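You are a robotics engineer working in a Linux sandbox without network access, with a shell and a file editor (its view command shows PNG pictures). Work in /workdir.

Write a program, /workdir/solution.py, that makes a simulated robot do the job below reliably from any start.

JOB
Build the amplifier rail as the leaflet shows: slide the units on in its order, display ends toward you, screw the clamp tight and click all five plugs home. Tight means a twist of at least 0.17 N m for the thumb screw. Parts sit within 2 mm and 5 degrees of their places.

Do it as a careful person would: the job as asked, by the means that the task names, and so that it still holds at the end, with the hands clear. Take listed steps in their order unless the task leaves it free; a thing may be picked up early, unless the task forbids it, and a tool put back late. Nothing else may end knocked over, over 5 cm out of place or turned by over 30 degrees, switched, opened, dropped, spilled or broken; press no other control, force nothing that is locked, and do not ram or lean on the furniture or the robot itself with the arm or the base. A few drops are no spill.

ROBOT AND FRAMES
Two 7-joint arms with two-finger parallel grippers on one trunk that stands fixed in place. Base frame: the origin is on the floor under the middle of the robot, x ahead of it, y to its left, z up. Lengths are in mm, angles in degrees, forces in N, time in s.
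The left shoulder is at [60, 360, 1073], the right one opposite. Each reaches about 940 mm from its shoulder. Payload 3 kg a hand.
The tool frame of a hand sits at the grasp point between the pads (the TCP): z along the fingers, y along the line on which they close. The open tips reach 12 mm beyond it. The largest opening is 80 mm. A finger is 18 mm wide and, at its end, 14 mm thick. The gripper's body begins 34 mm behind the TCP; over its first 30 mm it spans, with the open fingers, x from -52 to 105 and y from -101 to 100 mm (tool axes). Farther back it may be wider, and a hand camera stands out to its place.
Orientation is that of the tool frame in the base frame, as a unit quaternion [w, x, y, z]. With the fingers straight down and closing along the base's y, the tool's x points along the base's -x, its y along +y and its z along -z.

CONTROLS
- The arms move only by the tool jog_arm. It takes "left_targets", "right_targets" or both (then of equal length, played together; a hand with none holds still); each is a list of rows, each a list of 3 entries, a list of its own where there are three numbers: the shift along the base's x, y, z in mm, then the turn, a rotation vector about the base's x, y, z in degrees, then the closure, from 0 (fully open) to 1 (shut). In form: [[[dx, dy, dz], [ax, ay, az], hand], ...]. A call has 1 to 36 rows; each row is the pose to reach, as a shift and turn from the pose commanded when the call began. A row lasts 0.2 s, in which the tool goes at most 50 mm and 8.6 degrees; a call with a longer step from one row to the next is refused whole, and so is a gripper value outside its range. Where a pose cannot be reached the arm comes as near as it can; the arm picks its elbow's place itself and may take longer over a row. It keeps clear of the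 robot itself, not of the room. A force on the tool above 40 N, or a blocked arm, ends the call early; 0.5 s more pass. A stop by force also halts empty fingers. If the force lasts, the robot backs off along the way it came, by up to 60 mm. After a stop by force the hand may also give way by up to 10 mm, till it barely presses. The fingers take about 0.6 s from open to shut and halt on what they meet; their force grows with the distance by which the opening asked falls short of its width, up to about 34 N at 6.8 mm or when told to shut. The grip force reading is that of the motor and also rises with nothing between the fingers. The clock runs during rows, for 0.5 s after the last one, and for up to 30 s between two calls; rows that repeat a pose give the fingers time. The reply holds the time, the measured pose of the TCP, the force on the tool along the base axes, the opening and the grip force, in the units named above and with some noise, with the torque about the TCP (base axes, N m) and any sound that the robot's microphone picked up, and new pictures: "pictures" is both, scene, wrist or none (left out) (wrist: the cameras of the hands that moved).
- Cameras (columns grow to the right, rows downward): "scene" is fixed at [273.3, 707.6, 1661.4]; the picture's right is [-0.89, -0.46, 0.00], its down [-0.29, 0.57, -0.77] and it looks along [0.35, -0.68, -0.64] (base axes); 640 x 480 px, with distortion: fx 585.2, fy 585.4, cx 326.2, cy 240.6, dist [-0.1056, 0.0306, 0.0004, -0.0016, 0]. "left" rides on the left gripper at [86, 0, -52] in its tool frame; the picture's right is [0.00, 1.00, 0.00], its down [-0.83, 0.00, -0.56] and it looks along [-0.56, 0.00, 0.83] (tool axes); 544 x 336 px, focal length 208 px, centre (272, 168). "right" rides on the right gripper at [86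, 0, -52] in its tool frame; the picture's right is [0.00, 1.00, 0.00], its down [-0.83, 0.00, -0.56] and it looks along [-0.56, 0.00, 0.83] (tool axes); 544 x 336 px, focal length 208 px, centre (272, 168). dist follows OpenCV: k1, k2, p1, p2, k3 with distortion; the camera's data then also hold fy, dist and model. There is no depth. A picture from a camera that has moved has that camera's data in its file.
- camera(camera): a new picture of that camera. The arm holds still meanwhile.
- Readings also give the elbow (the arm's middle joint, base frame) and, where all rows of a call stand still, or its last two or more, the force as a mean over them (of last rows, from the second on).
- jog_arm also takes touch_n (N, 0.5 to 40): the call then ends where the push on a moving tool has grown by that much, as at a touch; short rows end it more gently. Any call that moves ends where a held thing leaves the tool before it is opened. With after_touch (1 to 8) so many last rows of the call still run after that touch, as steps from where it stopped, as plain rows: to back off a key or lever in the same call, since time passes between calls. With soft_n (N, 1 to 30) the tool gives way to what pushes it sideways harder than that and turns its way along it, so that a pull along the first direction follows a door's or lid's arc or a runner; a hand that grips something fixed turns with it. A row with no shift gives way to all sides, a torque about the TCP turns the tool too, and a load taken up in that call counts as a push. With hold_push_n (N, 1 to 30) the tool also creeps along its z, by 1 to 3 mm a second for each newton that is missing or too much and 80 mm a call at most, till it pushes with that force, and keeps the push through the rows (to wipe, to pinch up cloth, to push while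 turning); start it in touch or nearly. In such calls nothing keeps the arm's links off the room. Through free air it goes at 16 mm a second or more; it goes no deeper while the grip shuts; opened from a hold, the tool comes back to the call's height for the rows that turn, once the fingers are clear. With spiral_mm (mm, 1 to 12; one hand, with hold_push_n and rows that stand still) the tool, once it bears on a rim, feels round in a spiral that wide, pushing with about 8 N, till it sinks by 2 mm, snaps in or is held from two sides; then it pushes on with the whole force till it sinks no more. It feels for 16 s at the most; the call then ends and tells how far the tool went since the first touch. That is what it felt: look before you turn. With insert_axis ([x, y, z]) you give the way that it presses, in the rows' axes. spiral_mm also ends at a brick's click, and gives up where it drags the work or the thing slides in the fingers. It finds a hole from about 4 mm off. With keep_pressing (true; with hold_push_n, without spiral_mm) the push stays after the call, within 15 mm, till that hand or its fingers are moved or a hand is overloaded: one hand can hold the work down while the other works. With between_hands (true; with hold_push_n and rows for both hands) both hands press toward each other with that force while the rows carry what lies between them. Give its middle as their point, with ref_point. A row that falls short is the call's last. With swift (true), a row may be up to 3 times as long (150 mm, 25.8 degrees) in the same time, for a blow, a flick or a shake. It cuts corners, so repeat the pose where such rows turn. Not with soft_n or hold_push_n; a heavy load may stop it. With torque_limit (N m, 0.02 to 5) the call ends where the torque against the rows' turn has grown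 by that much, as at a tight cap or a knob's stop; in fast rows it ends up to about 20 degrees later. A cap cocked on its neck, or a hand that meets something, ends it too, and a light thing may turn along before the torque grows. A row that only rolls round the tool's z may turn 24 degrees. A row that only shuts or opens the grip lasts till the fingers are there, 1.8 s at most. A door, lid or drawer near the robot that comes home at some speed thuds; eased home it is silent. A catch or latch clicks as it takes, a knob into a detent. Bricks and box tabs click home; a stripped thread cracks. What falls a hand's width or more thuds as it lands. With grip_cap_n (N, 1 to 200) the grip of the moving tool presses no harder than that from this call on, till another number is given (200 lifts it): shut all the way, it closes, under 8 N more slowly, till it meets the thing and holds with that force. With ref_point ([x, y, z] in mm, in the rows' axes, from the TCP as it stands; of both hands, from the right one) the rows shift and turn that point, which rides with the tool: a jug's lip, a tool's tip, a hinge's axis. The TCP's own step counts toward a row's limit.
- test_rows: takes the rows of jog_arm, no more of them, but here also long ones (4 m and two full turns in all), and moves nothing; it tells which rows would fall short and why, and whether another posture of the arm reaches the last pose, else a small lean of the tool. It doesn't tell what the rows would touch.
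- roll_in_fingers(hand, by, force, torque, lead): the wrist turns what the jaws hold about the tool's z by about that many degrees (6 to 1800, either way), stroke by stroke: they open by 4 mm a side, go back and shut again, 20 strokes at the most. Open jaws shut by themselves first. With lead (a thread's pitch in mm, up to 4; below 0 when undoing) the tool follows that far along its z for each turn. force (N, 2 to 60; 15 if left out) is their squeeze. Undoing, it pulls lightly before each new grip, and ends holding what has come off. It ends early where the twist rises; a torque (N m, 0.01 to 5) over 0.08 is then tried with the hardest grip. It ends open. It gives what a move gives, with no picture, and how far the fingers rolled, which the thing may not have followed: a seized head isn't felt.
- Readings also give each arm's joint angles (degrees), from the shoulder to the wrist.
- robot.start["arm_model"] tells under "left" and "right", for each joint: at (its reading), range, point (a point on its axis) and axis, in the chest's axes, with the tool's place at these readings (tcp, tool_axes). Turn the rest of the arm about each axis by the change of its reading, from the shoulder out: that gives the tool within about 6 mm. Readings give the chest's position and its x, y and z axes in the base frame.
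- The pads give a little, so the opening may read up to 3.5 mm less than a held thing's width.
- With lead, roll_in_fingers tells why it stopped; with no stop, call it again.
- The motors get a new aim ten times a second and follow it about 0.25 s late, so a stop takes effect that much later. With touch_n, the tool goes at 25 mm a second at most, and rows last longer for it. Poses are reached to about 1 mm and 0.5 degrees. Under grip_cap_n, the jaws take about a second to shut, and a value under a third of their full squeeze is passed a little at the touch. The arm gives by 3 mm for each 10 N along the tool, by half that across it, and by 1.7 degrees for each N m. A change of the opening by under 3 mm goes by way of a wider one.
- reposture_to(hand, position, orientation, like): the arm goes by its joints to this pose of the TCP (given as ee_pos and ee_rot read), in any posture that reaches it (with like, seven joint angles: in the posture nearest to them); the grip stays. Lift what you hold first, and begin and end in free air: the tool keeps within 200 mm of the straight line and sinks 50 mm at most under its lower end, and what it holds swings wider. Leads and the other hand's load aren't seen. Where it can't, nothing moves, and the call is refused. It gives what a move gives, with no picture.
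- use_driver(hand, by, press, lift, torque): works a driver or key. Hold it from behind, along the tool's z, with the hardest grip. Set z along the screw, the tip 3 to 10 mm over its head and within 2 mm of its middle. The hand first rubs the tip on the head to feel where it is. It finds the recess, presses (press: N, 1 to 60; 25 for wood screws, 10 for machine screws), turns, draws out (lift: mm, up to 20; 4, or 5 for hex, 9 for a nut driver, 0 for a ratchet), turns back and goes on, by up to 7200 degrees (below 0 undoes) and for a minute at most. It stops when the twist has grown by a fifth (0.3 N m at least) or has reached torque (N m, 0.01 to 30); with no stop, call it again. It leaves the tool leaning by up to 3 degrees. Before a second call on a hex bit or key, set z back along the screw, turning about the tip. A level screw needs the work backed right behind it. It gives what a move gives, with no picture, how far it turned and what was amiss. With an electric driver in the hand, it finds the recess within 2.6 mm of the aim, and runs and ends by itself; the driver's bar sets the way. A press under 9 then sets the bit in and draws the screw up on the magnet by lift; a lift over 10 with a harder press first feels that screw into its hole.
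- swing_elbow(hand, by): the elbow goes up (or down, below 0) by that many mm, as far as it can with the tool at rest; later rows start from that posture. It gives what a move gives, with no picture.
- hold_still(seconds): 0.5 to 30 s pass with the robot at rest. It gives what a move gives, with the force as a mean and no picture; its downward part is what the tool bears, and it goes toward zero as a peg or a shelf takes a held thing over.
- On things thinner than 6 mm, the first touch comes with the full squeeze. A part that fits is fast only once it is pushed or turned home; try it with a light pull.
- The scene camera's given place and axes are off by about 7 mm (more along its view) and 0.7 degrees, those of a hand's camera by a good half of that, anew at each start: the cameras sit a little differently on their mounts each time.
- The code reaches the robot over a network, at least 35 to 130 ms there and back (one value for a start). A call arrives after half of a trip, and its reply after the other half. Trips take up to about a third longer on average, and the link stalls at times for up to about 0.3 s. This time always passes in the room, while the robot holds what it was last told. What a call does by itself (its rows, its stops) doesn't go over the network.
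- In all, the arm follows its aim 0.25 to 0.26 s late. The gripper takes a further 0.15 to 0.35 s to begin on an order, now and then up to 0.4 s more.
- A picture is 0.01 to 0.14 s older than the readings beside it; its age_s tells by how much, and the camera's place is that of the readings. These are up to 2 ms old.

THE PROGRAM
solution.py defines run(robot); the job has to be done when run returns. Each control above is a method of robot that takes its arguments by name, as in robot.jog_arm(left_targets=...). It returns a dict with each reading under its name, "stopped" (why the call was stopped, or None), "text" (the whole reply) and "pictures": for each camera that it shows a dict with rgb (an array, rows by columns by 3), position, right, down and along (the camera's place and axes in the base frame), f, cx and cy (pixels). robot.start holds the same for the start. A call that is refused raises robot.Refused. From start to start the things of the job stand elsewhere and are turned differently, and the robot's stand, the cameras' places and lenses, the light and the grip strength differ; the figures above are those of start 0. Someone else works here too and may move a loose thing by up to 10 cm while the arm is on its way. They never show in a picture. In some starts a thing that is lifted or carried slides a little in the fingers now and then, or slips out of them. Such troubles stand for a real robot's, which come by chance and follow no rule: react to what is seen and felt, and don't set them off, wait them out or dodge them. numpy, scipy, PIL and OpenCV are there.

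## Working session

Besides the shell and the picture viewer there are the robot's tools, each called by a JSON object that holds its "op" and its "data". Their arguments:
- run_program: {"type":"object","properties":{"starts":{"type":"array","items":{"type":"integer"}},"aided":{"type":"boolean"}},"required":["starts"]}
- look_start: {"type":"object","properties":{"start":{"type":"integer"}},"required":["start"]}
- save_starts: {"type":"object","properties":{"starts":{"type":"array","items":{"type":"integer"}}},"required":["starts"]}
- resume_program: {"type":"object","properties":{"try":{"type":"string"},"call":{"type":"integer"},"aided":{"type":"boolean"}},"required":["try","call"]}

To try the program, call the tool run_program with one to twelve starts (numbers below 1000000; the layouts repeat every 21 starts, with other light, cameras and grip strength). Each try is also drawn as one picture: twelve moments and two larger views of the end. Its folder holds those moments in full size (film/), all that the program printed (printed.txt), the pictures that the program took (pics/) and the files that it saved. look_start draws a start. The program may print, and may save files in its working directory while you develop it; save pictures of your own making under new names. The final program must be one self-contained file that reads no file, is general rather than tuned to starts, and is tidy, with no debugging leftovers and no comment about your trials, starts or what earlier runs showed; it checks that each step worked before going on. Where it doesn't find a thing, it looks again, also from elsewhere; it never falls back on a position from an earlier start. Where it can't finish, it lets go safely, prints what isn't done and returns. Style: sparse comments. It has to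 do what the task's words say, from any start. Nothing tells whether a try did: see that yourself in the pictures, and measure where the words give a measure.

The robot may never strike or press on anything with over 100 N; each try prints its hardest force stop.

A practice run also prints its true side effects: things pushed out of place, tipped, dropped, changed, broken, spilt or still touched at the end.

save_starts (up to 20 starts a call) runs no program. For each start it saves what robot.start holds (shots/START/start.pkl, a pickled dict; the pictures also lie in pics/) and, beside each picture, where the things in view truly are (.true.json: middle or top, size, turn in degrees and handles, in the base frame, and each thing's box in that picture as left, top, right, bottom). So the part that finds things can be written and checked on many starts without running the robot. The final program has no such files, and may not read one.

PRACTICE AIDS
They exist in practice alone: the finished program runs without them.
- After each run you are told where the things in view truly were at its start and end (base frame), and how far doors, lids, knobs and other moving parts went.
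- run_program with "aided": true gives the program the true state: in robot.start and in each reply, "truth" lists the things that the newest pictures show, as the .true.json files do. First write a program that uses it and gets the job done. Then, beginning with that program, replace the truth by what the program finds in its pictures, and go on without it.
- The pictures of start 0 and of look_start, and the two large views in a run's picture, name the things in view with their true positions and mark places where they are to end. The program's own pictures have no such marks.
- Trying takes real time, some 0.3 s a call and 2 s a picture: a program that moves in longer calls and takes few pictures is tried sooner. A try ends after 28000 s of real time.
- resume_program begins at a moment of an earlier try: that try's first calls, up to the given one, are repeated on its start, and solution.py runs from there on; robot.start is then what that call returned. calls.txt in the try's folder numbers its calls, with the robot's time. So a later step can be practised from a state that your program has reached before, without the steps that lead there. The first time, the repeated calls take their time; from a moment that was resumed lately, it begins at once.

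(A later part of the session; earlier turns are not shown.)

View /workdir/v/a.png

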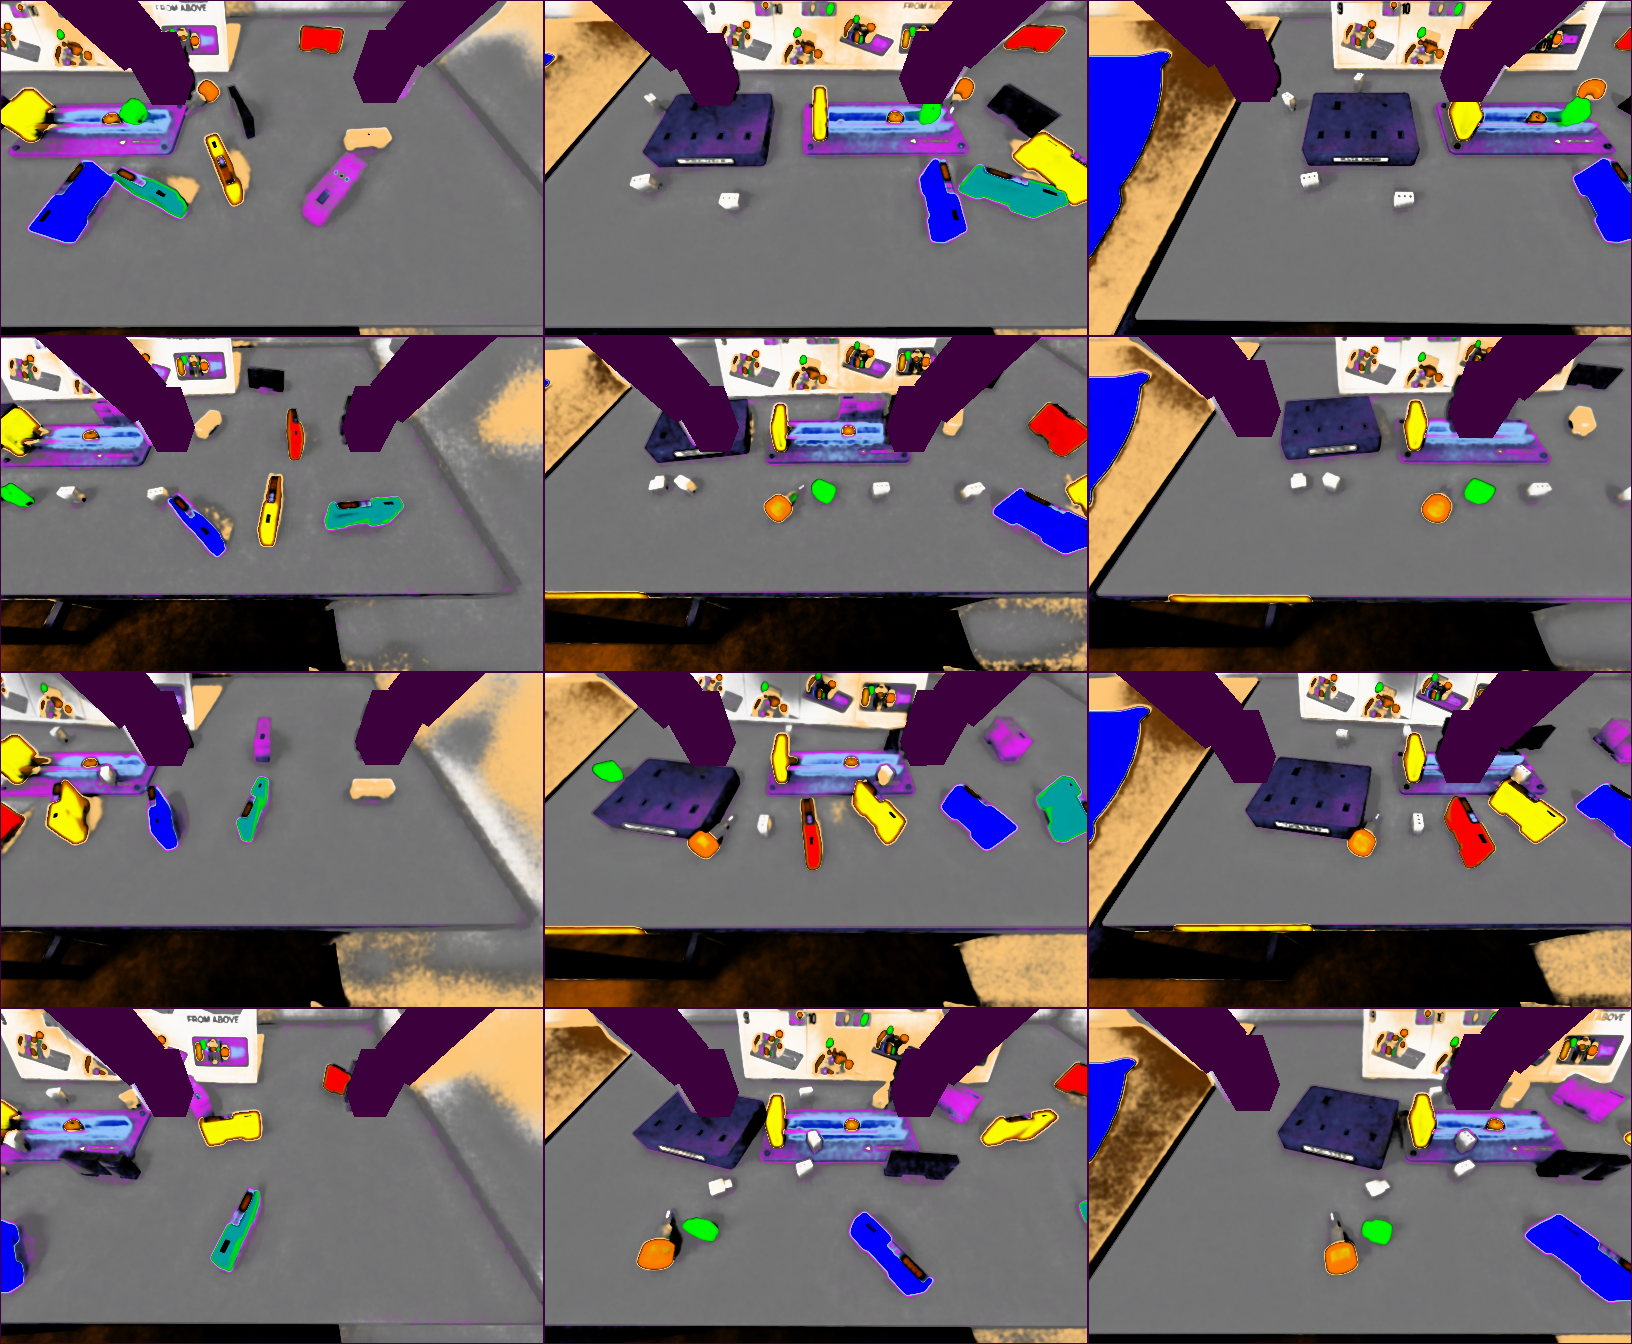

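```bash
cd /workdir; ls; ls src dev runs | head -80
```

```text
__pycache__
dev
pics
runs
shots
solution.py
src
start0
truthlib.py
v
dev:
__pycache__
ba.py
dv.py
ex.py
exp17.py
g1.py
g2.py
lab.py
mont.py
st1.pkl
st1.py
st2.pkl
st2.py
st3.py
tri.py

runs:
002_start7
003_start3
004_start3
005_start3
006_start3
007_start3
008_start0
008_start10
008_start13
008_start14
008_start2
008_start4
008_start5
008_start6
008_start7
008_start8
009_start7
010_start3
011_start3
012_start3
013_start3
014_start3
015_start3
016_start3
017_start3
018_start3
019_start3
020_start3
021_start3
022_start3

src:
a_base.py
b_shapes.py
c_find.py
c_fit.py
d_arm.py
```

```bash
cd /workdir; cat src/a_base.py src/b_shapes.py
```

```text
"""Builds the amplifier rail: units, end clamp, thumb screw and plugs."""
import functools
import itertools

import cv2
import numpy as np
from scipy import ndimage
from scipy.spatial.transform import Rotation

X, Y, Z = np.eye(3)


# ---------------------------------------------------------------- poses

def turn(axis, degrees):
    return Rotation.from_rotvec(np.asarray(axis, float) * degrees, degrees=True).as_matrix()


def rotvec(R):
    return Rotation.from_matrix(R).as_rotvec(degrees=True)


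def unit(v):
    return v / np.linalg.norm(v, axis=-1, keepdims=True)


def heading(v):
    return float(np.degrees(np.arctan2(v[1], v[0])))


def angle(a, b):
    return float(np.degrees(np.arccos(np.clip(unit(a) @ unit(b), -1, 1))))


class Pose:
    def __init__(self, p=(0, 0, 0), R=np.eye(3)):
        self.p, self.R = np.array(p, float), np.array(R, float)

    def __mul__(self, other):
        return Pose(self(other.p), self.R @ other.R)

    def __call__(self, points):
        return np.asarray(points, float) @ self.R.T + self.p

    def local(self, points):
        return (np.asarray(points, float) - self.p) @ self.R

    def inv(self):
        return Pose(-self.p @ self.R, self.R.T)

    def moved(self, shift):
        return Pose(self.p + shift, self.R)

    def apart(self, other):
        return np.linalg.norm(self.p - other.p), np.linalg.norm(rotvec(self.R @ other.R.T))


DOWN = np.diag([-1.0, 1.0, -1.0])


# ---------------------------------------------------------------- shapes

class Shape:
    """Boxes and round parts about z, with points along the edges that a picture shows."""

    def __init__(self, step=2.5):
        self.step, self.rounds, self.colours = step, [], []
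        self.lo, self.hi, self.points, self.tangents = (np.zeros((0, 3)) for _ in range(4))

    def line(self, *corners):
        for a, b in zip(np.array(corners[:-1], float), np.array(corners[1:], float)):
            count = max(1, round(np.linalg.norm(b - a) / self.step))
            share = (np.arange(count)[:, None] + 1) / (count + 1)
            self.points = np.vstack([self.points, a + share * (b - a)])
            self.tangents = np.vstack([self.tangents, np.tile(unit(b - a), (count, 1))])
        return self

    def frame(self, x, y, z):
        return self.line(*[(x[i], y[j], z) for i, j in ((0, 0), (1, 0), (1, 1), (0, 1), (0, 0))])

    def ring(self, radius, z, x=0.0, y=0.0):
        a = np.linspace(0, 2 * np.pi, max(8, round(6.3 * radius / self.step)), endpoint=False)
        c, s = np.cos(a), np.sin(a)
        self.points = np.vstack([self.points, np.c_[x + radius * c, y + radius * s, z + 0 * a]])
        self.tangents = np.vstack([self.tangents, np.c_[-s, c, 0 * a]])
        return self

    def solid(self, x, y, z, colour=None):
        self.lo = np.vstack([self.lo, [min(x), min(y), min(z)]])
        self.hi = np.vstack([self.hi, [max(x), max(y), max(z)]])
        self.colours.append(colour)
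        return self

    def box(self, x, y, z, colour=None, floor=True):
        for i, j in itertools.product(x, y):
            self.line((i, j, z[0]), (i, j, z[1]))
        if floor:
            self.frame(x, y, z[0])
        return self.frame(x, y, z[1]).solid(x, y, z, colour)

    def patch(self, x, y, z):
        return self.frame(x, y, z).solid(x, y, (z - 1, z + 0.2), "hole")

    def round(self, radius, z, colour=None):
        self.rounds.append((radius, z))
        for a, b in ((0.94, 0.34), (0.71, 0.71), (0.34, 0.94)):
            self.solid(span(2 * a * radius), span(2 * b * radius), z, colour)
        return self.ring(radius, z[0]).ring(radius, z[1])

    def depth(self, points):
        """How far the points lie outside the shape."""
        out = np.maximum(self.lo - points[:, None], points[:, None] - self.hi)
        return (np.linalg.norm(np.maximum(out, 0), axis=2) + np.minimum(out.max(2), 0)).min(1)

    def corners(self):
        return np.array([c for lo, hi in zip(self.lo, self.hi) for c in itertools.product(*zip(lo, hi))])

    def middle(self):
        return (self.lo.min(0) + self.hi.max(0)) / 2

    def size(self):
        return self.hi.max(0) - self.lo.min(0)

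    def outline(self, eye):
        points, tangents = [self.points], [self.tangents]
        for radius, z in self.rounds:
            heights = np.arange(z[0] + 1, z[1], self.step / 2)
            spread = np.arccos(min(1.0, radius / (np.hypot(*eye[:2]) + 1e-9)))
            for a in np.arctan2(eye[1], eye[0]) + np.array([spread, -spread]):
                points.append(heights[:, None] * Z + [radius * np.cos(a), radius * np.sin(a), 0])
                tangents.append(np.tile(Z, (len(heights), 1)))
        return np.vstack(points), np.vstack(tangents)


def span(width, middle=0.0):
    return middle - width / 2, middle + width / 2


def slack(mm, degrees, axes=np.eye(3)):
    """How firmly a fit keeps a pose, from its spreads along and about these axes."""
    out = np.zeros((6, 6))
    out[:3, :3] = axes @ np.diag(np.broadcast_to(mm, 3) ** -2.0) @ axes.T
    out[3:, 3:] = axes @ np.diag(np.broadcast_to(degrees, 3) ** -2.0) @ axes.T
    return out


FLAT = slack([20, 20, 0.01], [0.01, 0.01, 30])
FREE = slack(10, 20)
MOUNT_SLACK = slack(3, 0.5)


class Thing:
    def __init__(self, name, shape, pose, give=FLAT):
        self.name, self.shape, self.pose, self.slack = name, shape, pose, give
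        self.support = self.seen = self.score = 0

    @property
    def middle(self):
        return self.pose(self.shape.middle)

    def at(self, pose):
        return Thing(self.name, self.shape, pose, self.slack)


def fingers(tool, opening):
    out = []
    for side in (1, -1):
        root = tool * Pose([0, side * opening / 2, 0], turn(Z, 90 - 90 * side))
        out += [Thing("finger", FINGER_TIP, root), Thing("finger", FINGER_STEM, root * STEM)]
    return out


FINGER_TIP = Shape().solid(span(19), (0.5, 15), (-9, 12.5))
FINGER_STEM = Shape().solid(span(23), (-5, 5), (-40, 0))
STEM = Pose([0, 12, -7], turn(X, 25))


def slider(width, length, height, colour):
    """A body with the slot that runs on the rail."""
    x = span(width)
    shape = Shape(3).box(x, span(length), (0, height), colour, floor=False)
    for k in (1, -1):
        end, hook = k * length / 2, k * 14.5
        shape.line((x[0], hook, 0), (x[0], end, 0), (x[1], end, 0), (x[1], hook, 0))
        shape.line((k * x[1], -17, SLOT), (k * x[1], 17, SLOT))
    return shape


def amplifier(colour):
    shape = slider(12, 72, 36, colour).patch(span(6.6), span(12.6, SOCKET), 36)
    return shape.frame(span(10), (-34, 6), 37.3).solid(span(10), (-34, 6), (36, 37.3), "display")


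def plug(width, length, colour):
    body = Shape(2).box(span(width), span(length), (TONGUE, 24), colour)
    return body.box(span(width - 4), span(length - 6), (0, TONGUE), colour)


def rail_shape():
    shape = Shape(4).solid((-27, 179.8), span(96), (0, PLATE), "plate")
    shape.box((-11, 0), span(51.4), (PLATE, 46.3), "yellow", floor=False)
    for x in (-27, 179.8):
        shape.line((x, -40, PLATE), (x, 40, PLATE))
    for k in (1, -1):
        shape.line((-19, k * 48, PLATE), (171.8, k * 48, PLATE))
        shape.line((0, k * 17.5, FLANGE), (120.4, k * 17.5, FLANGE), (127.7, k * 13.4, FLANGE))
        shape.line((0, k * 12, FLANGE), (120.4, k * 12, FLANGE))
        shape.solid((0, 120.4), (k * 12, k * 17.5), (FLANGE - 1, FLANGE), "steel")
        shape.solid((0, 165), (k * 12, k * 13.4), (PLATE, FLANGE), "steel")
        shape.ring(3.3, 9, -17.6, k * 39).ring(3.3, 9, 170.3, k * 39)
    shape.line((108, -30, PLATE), (116.5, -34.2, PLATE), (116.5, -25.8, PLATE), (108, -30, PLATE))
    return shape.ring(7.5, 20.2, BOSS)


TABLE, PLATE, FLANGE, SLOT, SOCKET, TONGUE, BOSS = 740.0, 6.0, 21.0, 6.0, 23.0, 8.0, 93.6
LEANING = Pose([0, 0, 0], turn(X, -32))
SHAPES = {
    "rail": rail_shape(),
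    "board": Shape(4).box(span(136), span(110), (0, 26), "plate"),
    "gateway": slider(24, 72, 36, "grey").patch(span(8.6), span(18.6, SOCKET), 36),
    **{f"{colour} amplifier": amplifier(colour) for colour in ("blue", "red", "yellow", "teal")},
    "end unit": slider(12, 72, 36, "black"),
    "clamp": slider(18, 50, 20, "beige").ring(3.4, 20),
    "screw": Shape(2).round(12, (44, 58), "orange").round(6, (22, 44), "steel").round(3, (0, 22), "steel"),
    "green plug": plug(12, 24, "green"),
    "white plug": plug(10, 18, "white"),
}
```

```bash
cd /workdir; cat src/c_fit.py src/c_find.py src/d_arm.py
```

```text
# ---------------------------------------------------------------- fitting shapes to pictures

def sample(image, uv):
    flat = uv.reshape(-1, 2).astype(np.float32)
    count = len(flat)
    flat = np.resize(flat, (max(1, -(-count // 1000)), 1000, 2))
    out = cv2.remap(image, flat, None, cv2.INTER_LINEAR, borderMode=cv2.BORDER_REPLICATE)
    return out.reshape(-1, *image.shape[2:])[:count].reshape(uv.shape[:-1] + image.shape[2:])


def hidden(points, eye, things):
    """Tells which points have one of the things between them and the eye."""
    out = np.zeros(len(points), bool)
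    for thing in things:
        p, e = thing.pose.local(points), thing.pose.local(eye)
        d = (e - p)[:, None] + 1e-9
        t0, t1 = (thing.shape.lo + 0.12 - p[:, None]) / d, (thing.shape.hi - 0.12 - p[:, None]) / d
        enter, leave = np.minimum(t0, t1).max(2), np.maximum(t0, t1).min(2)
        out |= ((enter < leave) & (leave > 0) & (enter < 1)).any(1)
    return out


def camera_pose(picture):
    axes = np.array([picture["right"], picture["down"], picture["along"]]).T
    return Pose(picture["position"], Rotation.from_matrix(axes).as_matrix())


class View:
    """A hand camera's picture. The mount is that camera's shared correction."""

    def __init__(self, picture, mount, tool, opening):
        self.given = camera_pose(picture)
        self.mount, self.f, self.tool = mount, picture["f"], tool
        self.centre = np.array([picture["cx"], picture["cy"]]) - 0.5
        self.rgb = picture["rgb"].astype(np.float32)
        self.size = np.array(self.rgb.shape[1::-1])
        self.smooth = cv2.GaussianBlur(self.rgb, (0, 0), 0.6)
        self.fingers = fingers(tool, opening)
        self.paints, self.edges = None, {}
        self.free = np.pad(~self.covered(self.fingers)[1:-1, 1:-1], 1)

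    @property
    def camera(self):
        return self.given * Pose(self.mount[:3], turn(self.mount[3:], 1))

    def project(self, points):
        q = self.camera.local(points)
        return q[..., :2] / np.maximum(q[..., 2:], 1) * self.f + self.centre

    def inside(self, uv, margin=3):
        return ((uv > margin) & (uv < self.size - 1 - margin)).all(-1)

    def covered(self, things):
        mask = np.zeros(self.rgb.shape[:2], np.uint8)
        for thing in things:
            for corners in self.project(thing.pose(thing.shape.corners)).reshape(-1, 8, 2):
                cv2.fillConvexPoly(mask, cv2.convexHull(np.round(corners).astype(np.int32)), 1)
        return mask > 0

    def on_plane(self, uv, z):
        camera = self.camera
        ray = np.concatenate([(uv - self.centre) / self.f, np.ones(uv.shape[:-1] + (1,))], -1) @ camera.R.T
        return camera.p + ray * ((z - camera.p[2]) / np.minimum(ray[..., 2:], -0.02))


def edge_points(thing, view, others):
    """The thing's edge points that the view shows: in space, in the picture, and their normals there."""
    eye = view.camera.p
    points, tangents = thing.shape.outline(thing.pose.local(eye))
    points, tangents = thing.pose(points), tangents @ thing.pose.R.T
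    uv = view.project(points)
    keep = view.inside(uv, 4)
    keep[keep] = ~hidden(points[keep], eye, [thing] + [o for o in others if o is not thing] + view.fingers)
    points, uv = points[keep], uv[keep]
    step = view.project(points + 0.1 * tangents[keep]) - uv + 1e-9
    scale = np.linalg.norm(step, axis=1) * np.linalg.norm(points - eye, axis=1) / (0.1 * view.f)
    keep = scale > 0.2
    return points[keep], uv[keep], unit(step[keep]) @ [[0, 1], [-1, 0]]


def find_edges(view, uv, normal, reach):
    """Offsets along the normals to the picture's nearest clear edges, and their clearness."""
    steps = np.arange(-reach - 1.5, reach + 1.6, 0.5)
    line = uv[:, None] + steps[:, None] * normal[:, None]
    side = (normal @ [[0, 1], [-1, 0]])[:, None]
    profile = sum(sample(view.smooth, line + k * side) for k in (-1, 0, 1)) / 3
    slope = np.linalg.norm(profile[:, 2:] - profile[:, :-2], axis=2)
    before, here, after = slope[:, :-2], slope[:, 1:-1], slope[:, 2:]
    strength = here / (here + 2 + 0.025 * profile.mean((1, 2))[:, None])
    merit = strength * ((here >= before) & (here > after)) * np.exp(-0.5 * (steps[2:-2] / reach) ** 2)
    pick = np.arange(len(uv)), merit.argmax(1)
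    bend = np.minimum(before[pick] - 2 * here[pick] + after[pick], -1e-6)
    offset = steps[2:-2][pick[1]] + 0.25 * np.clip((before[pick] - after[pick]) / bend, -1, 1)
    return offset, np.clip(1.6 * strength[pick] - 0.45, 0, 1) * (merit[pick] > 0)


def fit(things, views, others=(), reaches=(4, 3, 2, 2, 1.5, 1.5), calibrate=False):
    """Moves the things, as far as their slack lets them, and the mounts till the edges agree."""
    mounts = list({id(v.mount): v.mount for v in views}.values()) if calibrate else []
    size = 6 * (len(things) + len(mounts))
    gone = np.zeros(size)
    gone[6 * len(things):] = np.ravel(mounts)
    prior = np.zeros((size, size))
    for i, slack in enumerate([t.slack for t in things] + [MOUNT_SLACK] * len(mounts)):
        prior[6 * i:6 * i + 6, 6 * i:6 * i + 6] = slack
    others = list(others) + list(things)
    for reach in reaches:
        rows, offsets, weights = [], [], []
        for i, thing in enumerate(things):
            agree = seen = 0
            for view in views:
                points, uv, normal = edge_points(thing, view, others)
                if len(points) < 5:
                    continue
                offset, weight = find_edges(view, uv, normal, reach)
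                camera = view.camera
                q = camera.local(points)
                by_q = np.c_[normal, -(normal * q[:, :2]).sum(1) / q[:, 2]] * view.f / q[:, 2:]
                by_p = by_q @ camera.R.T
                row = np.zeros((len(q), size))
                row[:, 6 * i:6 * i + 6] = np.c_[by_p, np.radians(np.cross(points - thing.pose.p, by_p))]
                for j, mount in enumerate(mounts, len(things)):
                    if mount is view.mount:
                        row[:, 6 * j:6 * j + 6] = -np.c_[by_q, np.radians(np.cross(q, by_q))]
                rows.append(row), offsets.append(offset), weights.append(weight)
                agree += (weight * np.exp(-(offset / 0.8) ** 2)).sum()
                seen += len(q)
            thing.support, thing.seen = agree / (seen + 5), seen
        if not rows:
            return
        J, offset, weight = np.vstack(rows), np.concatenate(offsets), np.concatenate(weights)
        step = np.zeros(size)
        for _ in range(5):
            w = weight / (1 + ((offset - J @ step) / (0.4 * reach)) ** 2) ** 2
            step = np.linalg.solve(J.T @ (J * w[:, None]) + prior, J.T @ (w * offset) - prior @ gone)
        gone += step
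        for i, thing in enumerate(things):
            s = step[6 * i:6 * i + 6]
            thing.pose = Pose(thing.pose.p + s[:3], turn(s[3:], 1) @ thing.pose.R)
        for j, mount in enumerate(mounts, len(things)):
            mount += step[6 * j:6 * j + 6]


# ---------------------------------------------------------------- finding things

# Brightness, red tint and green tint against the bare table (logarithms), and their spreads.
PAINTS = {
    "table": ((0, 0, 0), (0.08, 0.018, 0.014)),
    "shade": ((-0.3, 0, 0), (0.25, 0.025, 0.018)),
    "white": ((0.27, 0.03, 0.005), (0.13, 0.022, 0.016)),
    "beige": ((0, 0.085, 0.013), (0.3, 0.024, 0.016)),
    "grey": ((-0.25, -0.058, -0.007), (0.22, 0.02, 0.016)),
    "steel": ((-0.25, -0.12, -0.005), (0.35, 0.045, 0.02)),
    "plate": ((-0.85, -0.075, -0.012), (0.3, 0.03, 0.022)),
    "black": ((-1.25, 0, 0), (0.27, 0.035, 0.025)),
    "blue": ((-0.65, -1.05, -0.04), (0.35, 0.3, 0.09)),
    "red": ((-0.85, 1.05, -0.5), (0.35, 0.3, 0.11)),
    "yellow": ((-0.4, 1.3, 0.48), (0.35, 0.35, 0.14)),
    "teal": ((-0.6, -0.85, 0.42), (0.35, 0.25, 0.13)),
    "green": ((-0.6, -0.2, 0.55), (0.35, 0.13, 0.18)),
    "orange": ((-0.4, 1.3, -0.05), (0.35, 0.35, 0.12)),
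}
COLOURS = list(PAINTS) + ["display", "hole"]


def blur(image, sigma):
    return cv2.GaussianBlur(np.asarray(image, np.float32), (0, 0), sigma)


def paint(view, bare):
    """Tells for each pixel how likely each colour is, given pixels of the bare table."""
    def tints(sigma):
        return np.log(blur(view.rgb, sigma) + 4) @ np.float32([[1 / 3, 1, -0.5], [1 / 3, 0, 1], [1 / 3, -1, -0.5]])

    seen = np.dstack([tints(0.7)[..., :1], tints(1.3)[..., 1:]])
    seen -= np.median(sample(seen, bare), 0)
    for limits in ((0.45, 0.05, 0.03), (0.15, 0.035, 0.025)):
        plain = (np.abs(seen) < limits).all(2)[::2, ::2, None]
        drift = blur(seen[::2, ::2] * plain, 9) / (blur(plain, 9)[..., None] + 0.03)
        seen -= cv2.resize(drift, tuple(view.size))
    odds = np.array([np.exp(-0.5 * (((seen - np.float32(mean)) / np.float32(spread)) ** 2).sum(2)) / np.prod(spread) ** 0.5
                     for mean, spread in PAINTS.values()], np.float32)
    odds /= odds.sum(0) + 0.05
    dark = np.clip(-2 * seen[..., 0] - 1, 0, 1)
    dull = np.clip(2.2 - 2.5 * np.hypot(seen[..., 1], seen[..., 2]), 0, 1)
    view.paints = (255 * np.concatenate([odds, [dark * dull, dark]])).astype(np.uint8)


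def edge_maps(view, reach):
    """The clearness of the edges within reach of each pixel, for eight directions."""
    if reach not in view.edges:
        dx, dy = (cv2.Sobel(view.smooth, cv2.CV_32F, *order, scale=0.125) for order in ((1, 0), (0, 1)))
        xx, yy, xy = (dx * dx).sum(2), (dy * dy).sum(2), (dx * dy).sum(2)
        slope, across = np.sqrt(xx + yy), np.arctan2(2 * xy, xx - yy)
        clear = np.clip(1.6 * slope / (slope + 2 + 0.025 * view.smooth.mean(2)) - 0.45, 0, 1)
        clear *= np.clip(slope / (cv2.dilate(slope, np.ones((3, 3))) + 1e-6), 0, 1) ** 2
        disc = cv2.getStructuringElement(cv2.MORPH_ELLIPSE, (2 * reach - 1,) * 2)
        maps = [blur(cv2.dilate(clear * np.maximum(-np.cos(across - k * np.pi / 4), 0) ** 2, disc), 0.6 * reach)
                for k in range(8)]
        view.edges[reach] = (255 * np.array(maps)).astype(np.uint8)
    return view.edges[reach]


class Looks:
    """Points on a shape's edges, on its skin and just around it, with the directions they show from."""
    WAYS = Rotation.random(400, 0).apply(Z)

    def __init__(self, shape):
        chance, body = np.random.default_rng(0), [Thing("", shape, Pose())]
        edges = chance.permutation(len(shape.points))[:110]
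        skin, colours, area = [], [], shape.size @ np.roll(shape.size, 1)
        for lo, hi, colour in zip(shape.lo, shape.hi, shape.colours):
            for axis, level in [(a, side[a]) for a in range(3) for side in (lo, hi)]:
                count = round((150 if colour in ("hole", "display") else 60) * np.delete(hi - lo, axis).prod() / area)
                spots = lo + (hi - lo) * chance.uniform(0.15, 0.85, (count, 3))
                spots[:, axis] = level
                skin += list(spots)
                colours += [COLOURS.index(colour)] * count
        halo = shape.middle + (shape.size + 9) * chance.uniform(-0.5, 0.5, (3000, 3))
        halo = halo[np.abs(shape.depth(halo) - 3.8) < 1][:90]
        self.tangents, self.edges, self.skin = shape.tangents[edges], len(edges), len(edges) + len(skin)
        self.colours = np.array(colours + [np.bincount(colours).argmax()] * len(halo))
        points = np.vstack([shape.points[edges], skin, halo])
        self.shown = np.array([~hidden(points, shape.middle + 1e4 * way, body) for way in self.WAYS])
        self.shown[:, self.skin:] &= [~hidden(halo, shape.middle - 1e4 * way, body) for way in self.WAYS]
        self.points = np.float32(points - shape.middle)

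    def score(self, turns, middles, views, reach):
        """How well each of the poses explains the pictures."""
        sums, counts = np.zeros((2, 3, len(turns)))
        for view in views:
            camera = view.camera
            R, p = np.float32(camera.R.T @ turns), np.float32(camera.local(middles))
            q = self.points @ R.transpose(0, 2, 1) + p[:, None]
            flat = q[..., :2] / np.maximum(q[..., 2:], 1)
            u, v = np.clip(flat * view.f + view.centre + 0.5, 0, view.size - 1).astype(int).transpose(2, 0, 1)
            shown = self.shown[(np.einsum("ni,nij->nj", -p, R) @ self.WAYS.T).argmax(1)] & view.free[v, u]
            n, t = self.edges, np.float32(self.tangents) @ R.transpose(0, 2, 1)
            run = t[..., :2] - flat[:, :n] * t[..., 2:]
            way = np.round(np.arctan2(run[..., 1], run[..., 0]) * 8 / np.pi).astype(int) % 8
            found = np.hstack([edge_maps(view, reach)[way, v[:, :n], u[:, :n]], view.paints[self.colours, v[:, n:], u[:, n:]]])
            sums += np.add.reduceat(found * shown, [0, n, self.skin], 1, float).T
            counts += np.add.reduceat(shown, [0, n, self.skin], 1, float).T
        return [1, 0.6, -0.6] @ (sums / (counts + 6)) / 255


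looks = functools.cache(Looks)


def rests(name):
    """The turns in which a thing can lie on a level surface, with its middle's height."""
    if name == "screw":
        return [(turn(Y, 78.6), 8.2), (turn(Y, 180), 29.0)]
    turns = [turn(X, a) for a in (0, 90, 180, 270)] + [turn(Y, a) for a in (90, 270)]
    return [(R, np.abs(R[2]) @ SHAPES[name].size / 2) for R in turns]


def search(name, turns, middles, views, others, loose=False, spread=4.0):
    """Improves these poses at random, then fits the best ones."""
    shape, chance = SHAPES[name], np.random.default_rng(0)
    score, best = looks(shape).score, None
    free = np.array([1, 1, loose]), np.array([loose, loose, 1])
    scores = score(turns, middles, views, 3)
    for keep, reach, scale in ((60, 3, 1), (40, 3, 0.7), (24, 2, 0.5), (16, 2, 0.3), (10, 1, 0.2), (8, 1, 0.12)):
        pick, tries = np.argsort(-scores)[:keep], 30 if loose else 14
        steps = chance.normal(0, spread * scale, (2, len(pick), tries, 3)) * (np.arange(tries) > 0)[:, None]
        middles = middles[pick, None] + steps[0] * free[0]
        twist = (steps[1] * free[1] * 100 / shape.size.max()).reshape(-1, 3)
        turns = turn(twist, 1).reshape(len(pick), tries, 3, 3) @ turns[pick, None]
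        scores = score(turns.reshape(-1, 3, 3), middles.reshape(-1, 3), views, reach).reshape(len(pick), tries)
        pick = np.arange(len(pick)), scores.argmax(1)
        turns, middles, scores = turns[pick], middles[pick], scores[pick]
    for i in np.argsort(-scores)[:3]:
        thing = Thing(name, shape, Pose(middles[i] - turns[i] @ shape.middle, turns[i]), FREE if loose else FLAT)
        fit([thing], views, others, (2, 1.5, 1.5))
        rate(thing, views)
        if best is None or thing.score > best.score:
            best = thing
    return best


def rate(thing, views):
    thing.score = looks(thing.shape).score(thing.pose.R[None], thing.middle[None], views, 1)[0]
    return thing.score


# ---------------------------------------------------------------- arms

class Trouble(Exception):
    """A step did not go as planned."""


def pointing(yaw, lean=(0, 0, 0)):
    return turn(lean, 1) @ turn(Z, yaw) @ DOWN


class Arm:
    def __init__(self, robot, side):
        self.robot, self.side, self.sign = robot, side, 1 if side == "left" else -1
        self.shoulder = np.add(robot.start["chest position"], robot.start["arm_model"][side]["point"][0])
        self.mount, self.closure = np.zeros(6), 0.0
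        self.take(robot.start)
        self.aim = self.pose
        self.lens = self.pose.inv() * camera_pose(robot.start["pictures"][side])

    def take(self, reply):
        read = {key[len(self.side) + 1:]: value for key, value in reply.items() if key.startswith(self.side)}
        self.pose = Pose(read["ee_pos"], Rotation.from_quat(np.roll(read["ee_rot"], -1)).as_matrix())
        self.force, self.opening = np.array(read["contact_force"]), read["grip_width"]
        self.joints, self.elbow = np.array(read["joint angles"]), np.array(read["elbow"])
        self.reply = reply
        return reply

    def stance(self, pose):
        """The fingers' lean, and their yaw counted within the last joint's range."""
        down = pose.R[:, 2]
        lean = unit(np.cross(-Z, down) + 1e-12) * angle(-Z, down)
        middle = heading(pose.p - self.shoulder) - 45 * self.sign
        off = (heading(turn(lean, -1) @ -pose.R[:, 0]) - middle + 180) % 360 - 180
        return lean, middle + off, off

    def stretch(self, pose):
        way = pose.local(self.shoulder) + 207 * Z
        return np.hypot(way[2], np.hypot(*way[:2]) - 88)

    def reaches(self, pose):
        return 330 < self.stretch(pose) < 712 and abs(self.stance(pose)[2]) < 150

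    def steps(self, poses, mm=45.0, degrees=8.0, start=None):
        out = [start or self.aim]
        for goal in poses:
            a = out[-1]
            (lean0, yaw0, _), (lean1, yaw1, _) = self.stance(a), self.stance(goal)
            swing = np.hypot(np.linalg.norm(lean1 - lean0), yaw1 - yaw0) * 1.05
            count = int(max(1, np.ceil(np.linalg.norm(goal.p - a.p) / mm), np.ceil(swing / degrees)))
            for k in np.arange(1, count + 1) / count:
                R = pointing(yaw0 + k * (yaw1 - yaw0), lean0 + k * (lean1 - lean0))
                out.append(Pose(a.p + k * (goal.p - a.p), R))
        return out[1:]

    def rows(self, poses):
        rows = [[(p.p - self.aim.p).tolist(), rotvec(p.R @ self.aim.R.T).tolist(), self.closure] for p in poses]
        return {f"{self.side}_targets": rows}

    def move(self, *poses, mm=45.0, degrees=8.0, rest=0, **options):
        """Goes through the poses; tells why it was stopped, if it was."""
        steps = self.steps(poses, mm, degrees)
        steps += steps[-1:] * rest
        while steps:
            count = 1 + sum(1 for _ in itertools.takewhile(lambda p: p.apart(self.aim)[1] < 160, steps[1:36]))
            reply = self.take(self.robot.jog_arm(**self.rows(steps[:count]), **options))
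            self.aim, steps = steps[count - 1], steps[count:]
            if reply["stopped"] or "hold_push_n" in options or self.pose.apart(self.aim)[0] > 9:
                self.aim = self.pose
                return reply["stopped"]
        return None

    def settle(self, goal, within=0.25):
        for _ in range(4):
            mm, degrees = goal.apart(self.pose)
            if mm < within and degrees < 2 * within:
                break
            self.move(Pose(self.aim.p + goal.p - self.pose.p, goal.R @ self.pose.R.T @ self.aim.R), rest=1)

    def grip(self, opening, **options):
        self.closure = float(np.clip(1 - opening / 80, 0, 1))
        return self.move(self.aim, rest=2, **options)

    def look(self):
        self.shot = self.robot.camera(camera=self.side)
        picture = self.shot["pictures"][self.side]
        self.pose = camera_pose(picture) * self.lens.inv()
        return View(picture, self.mount, self.pose, self.opening)
```

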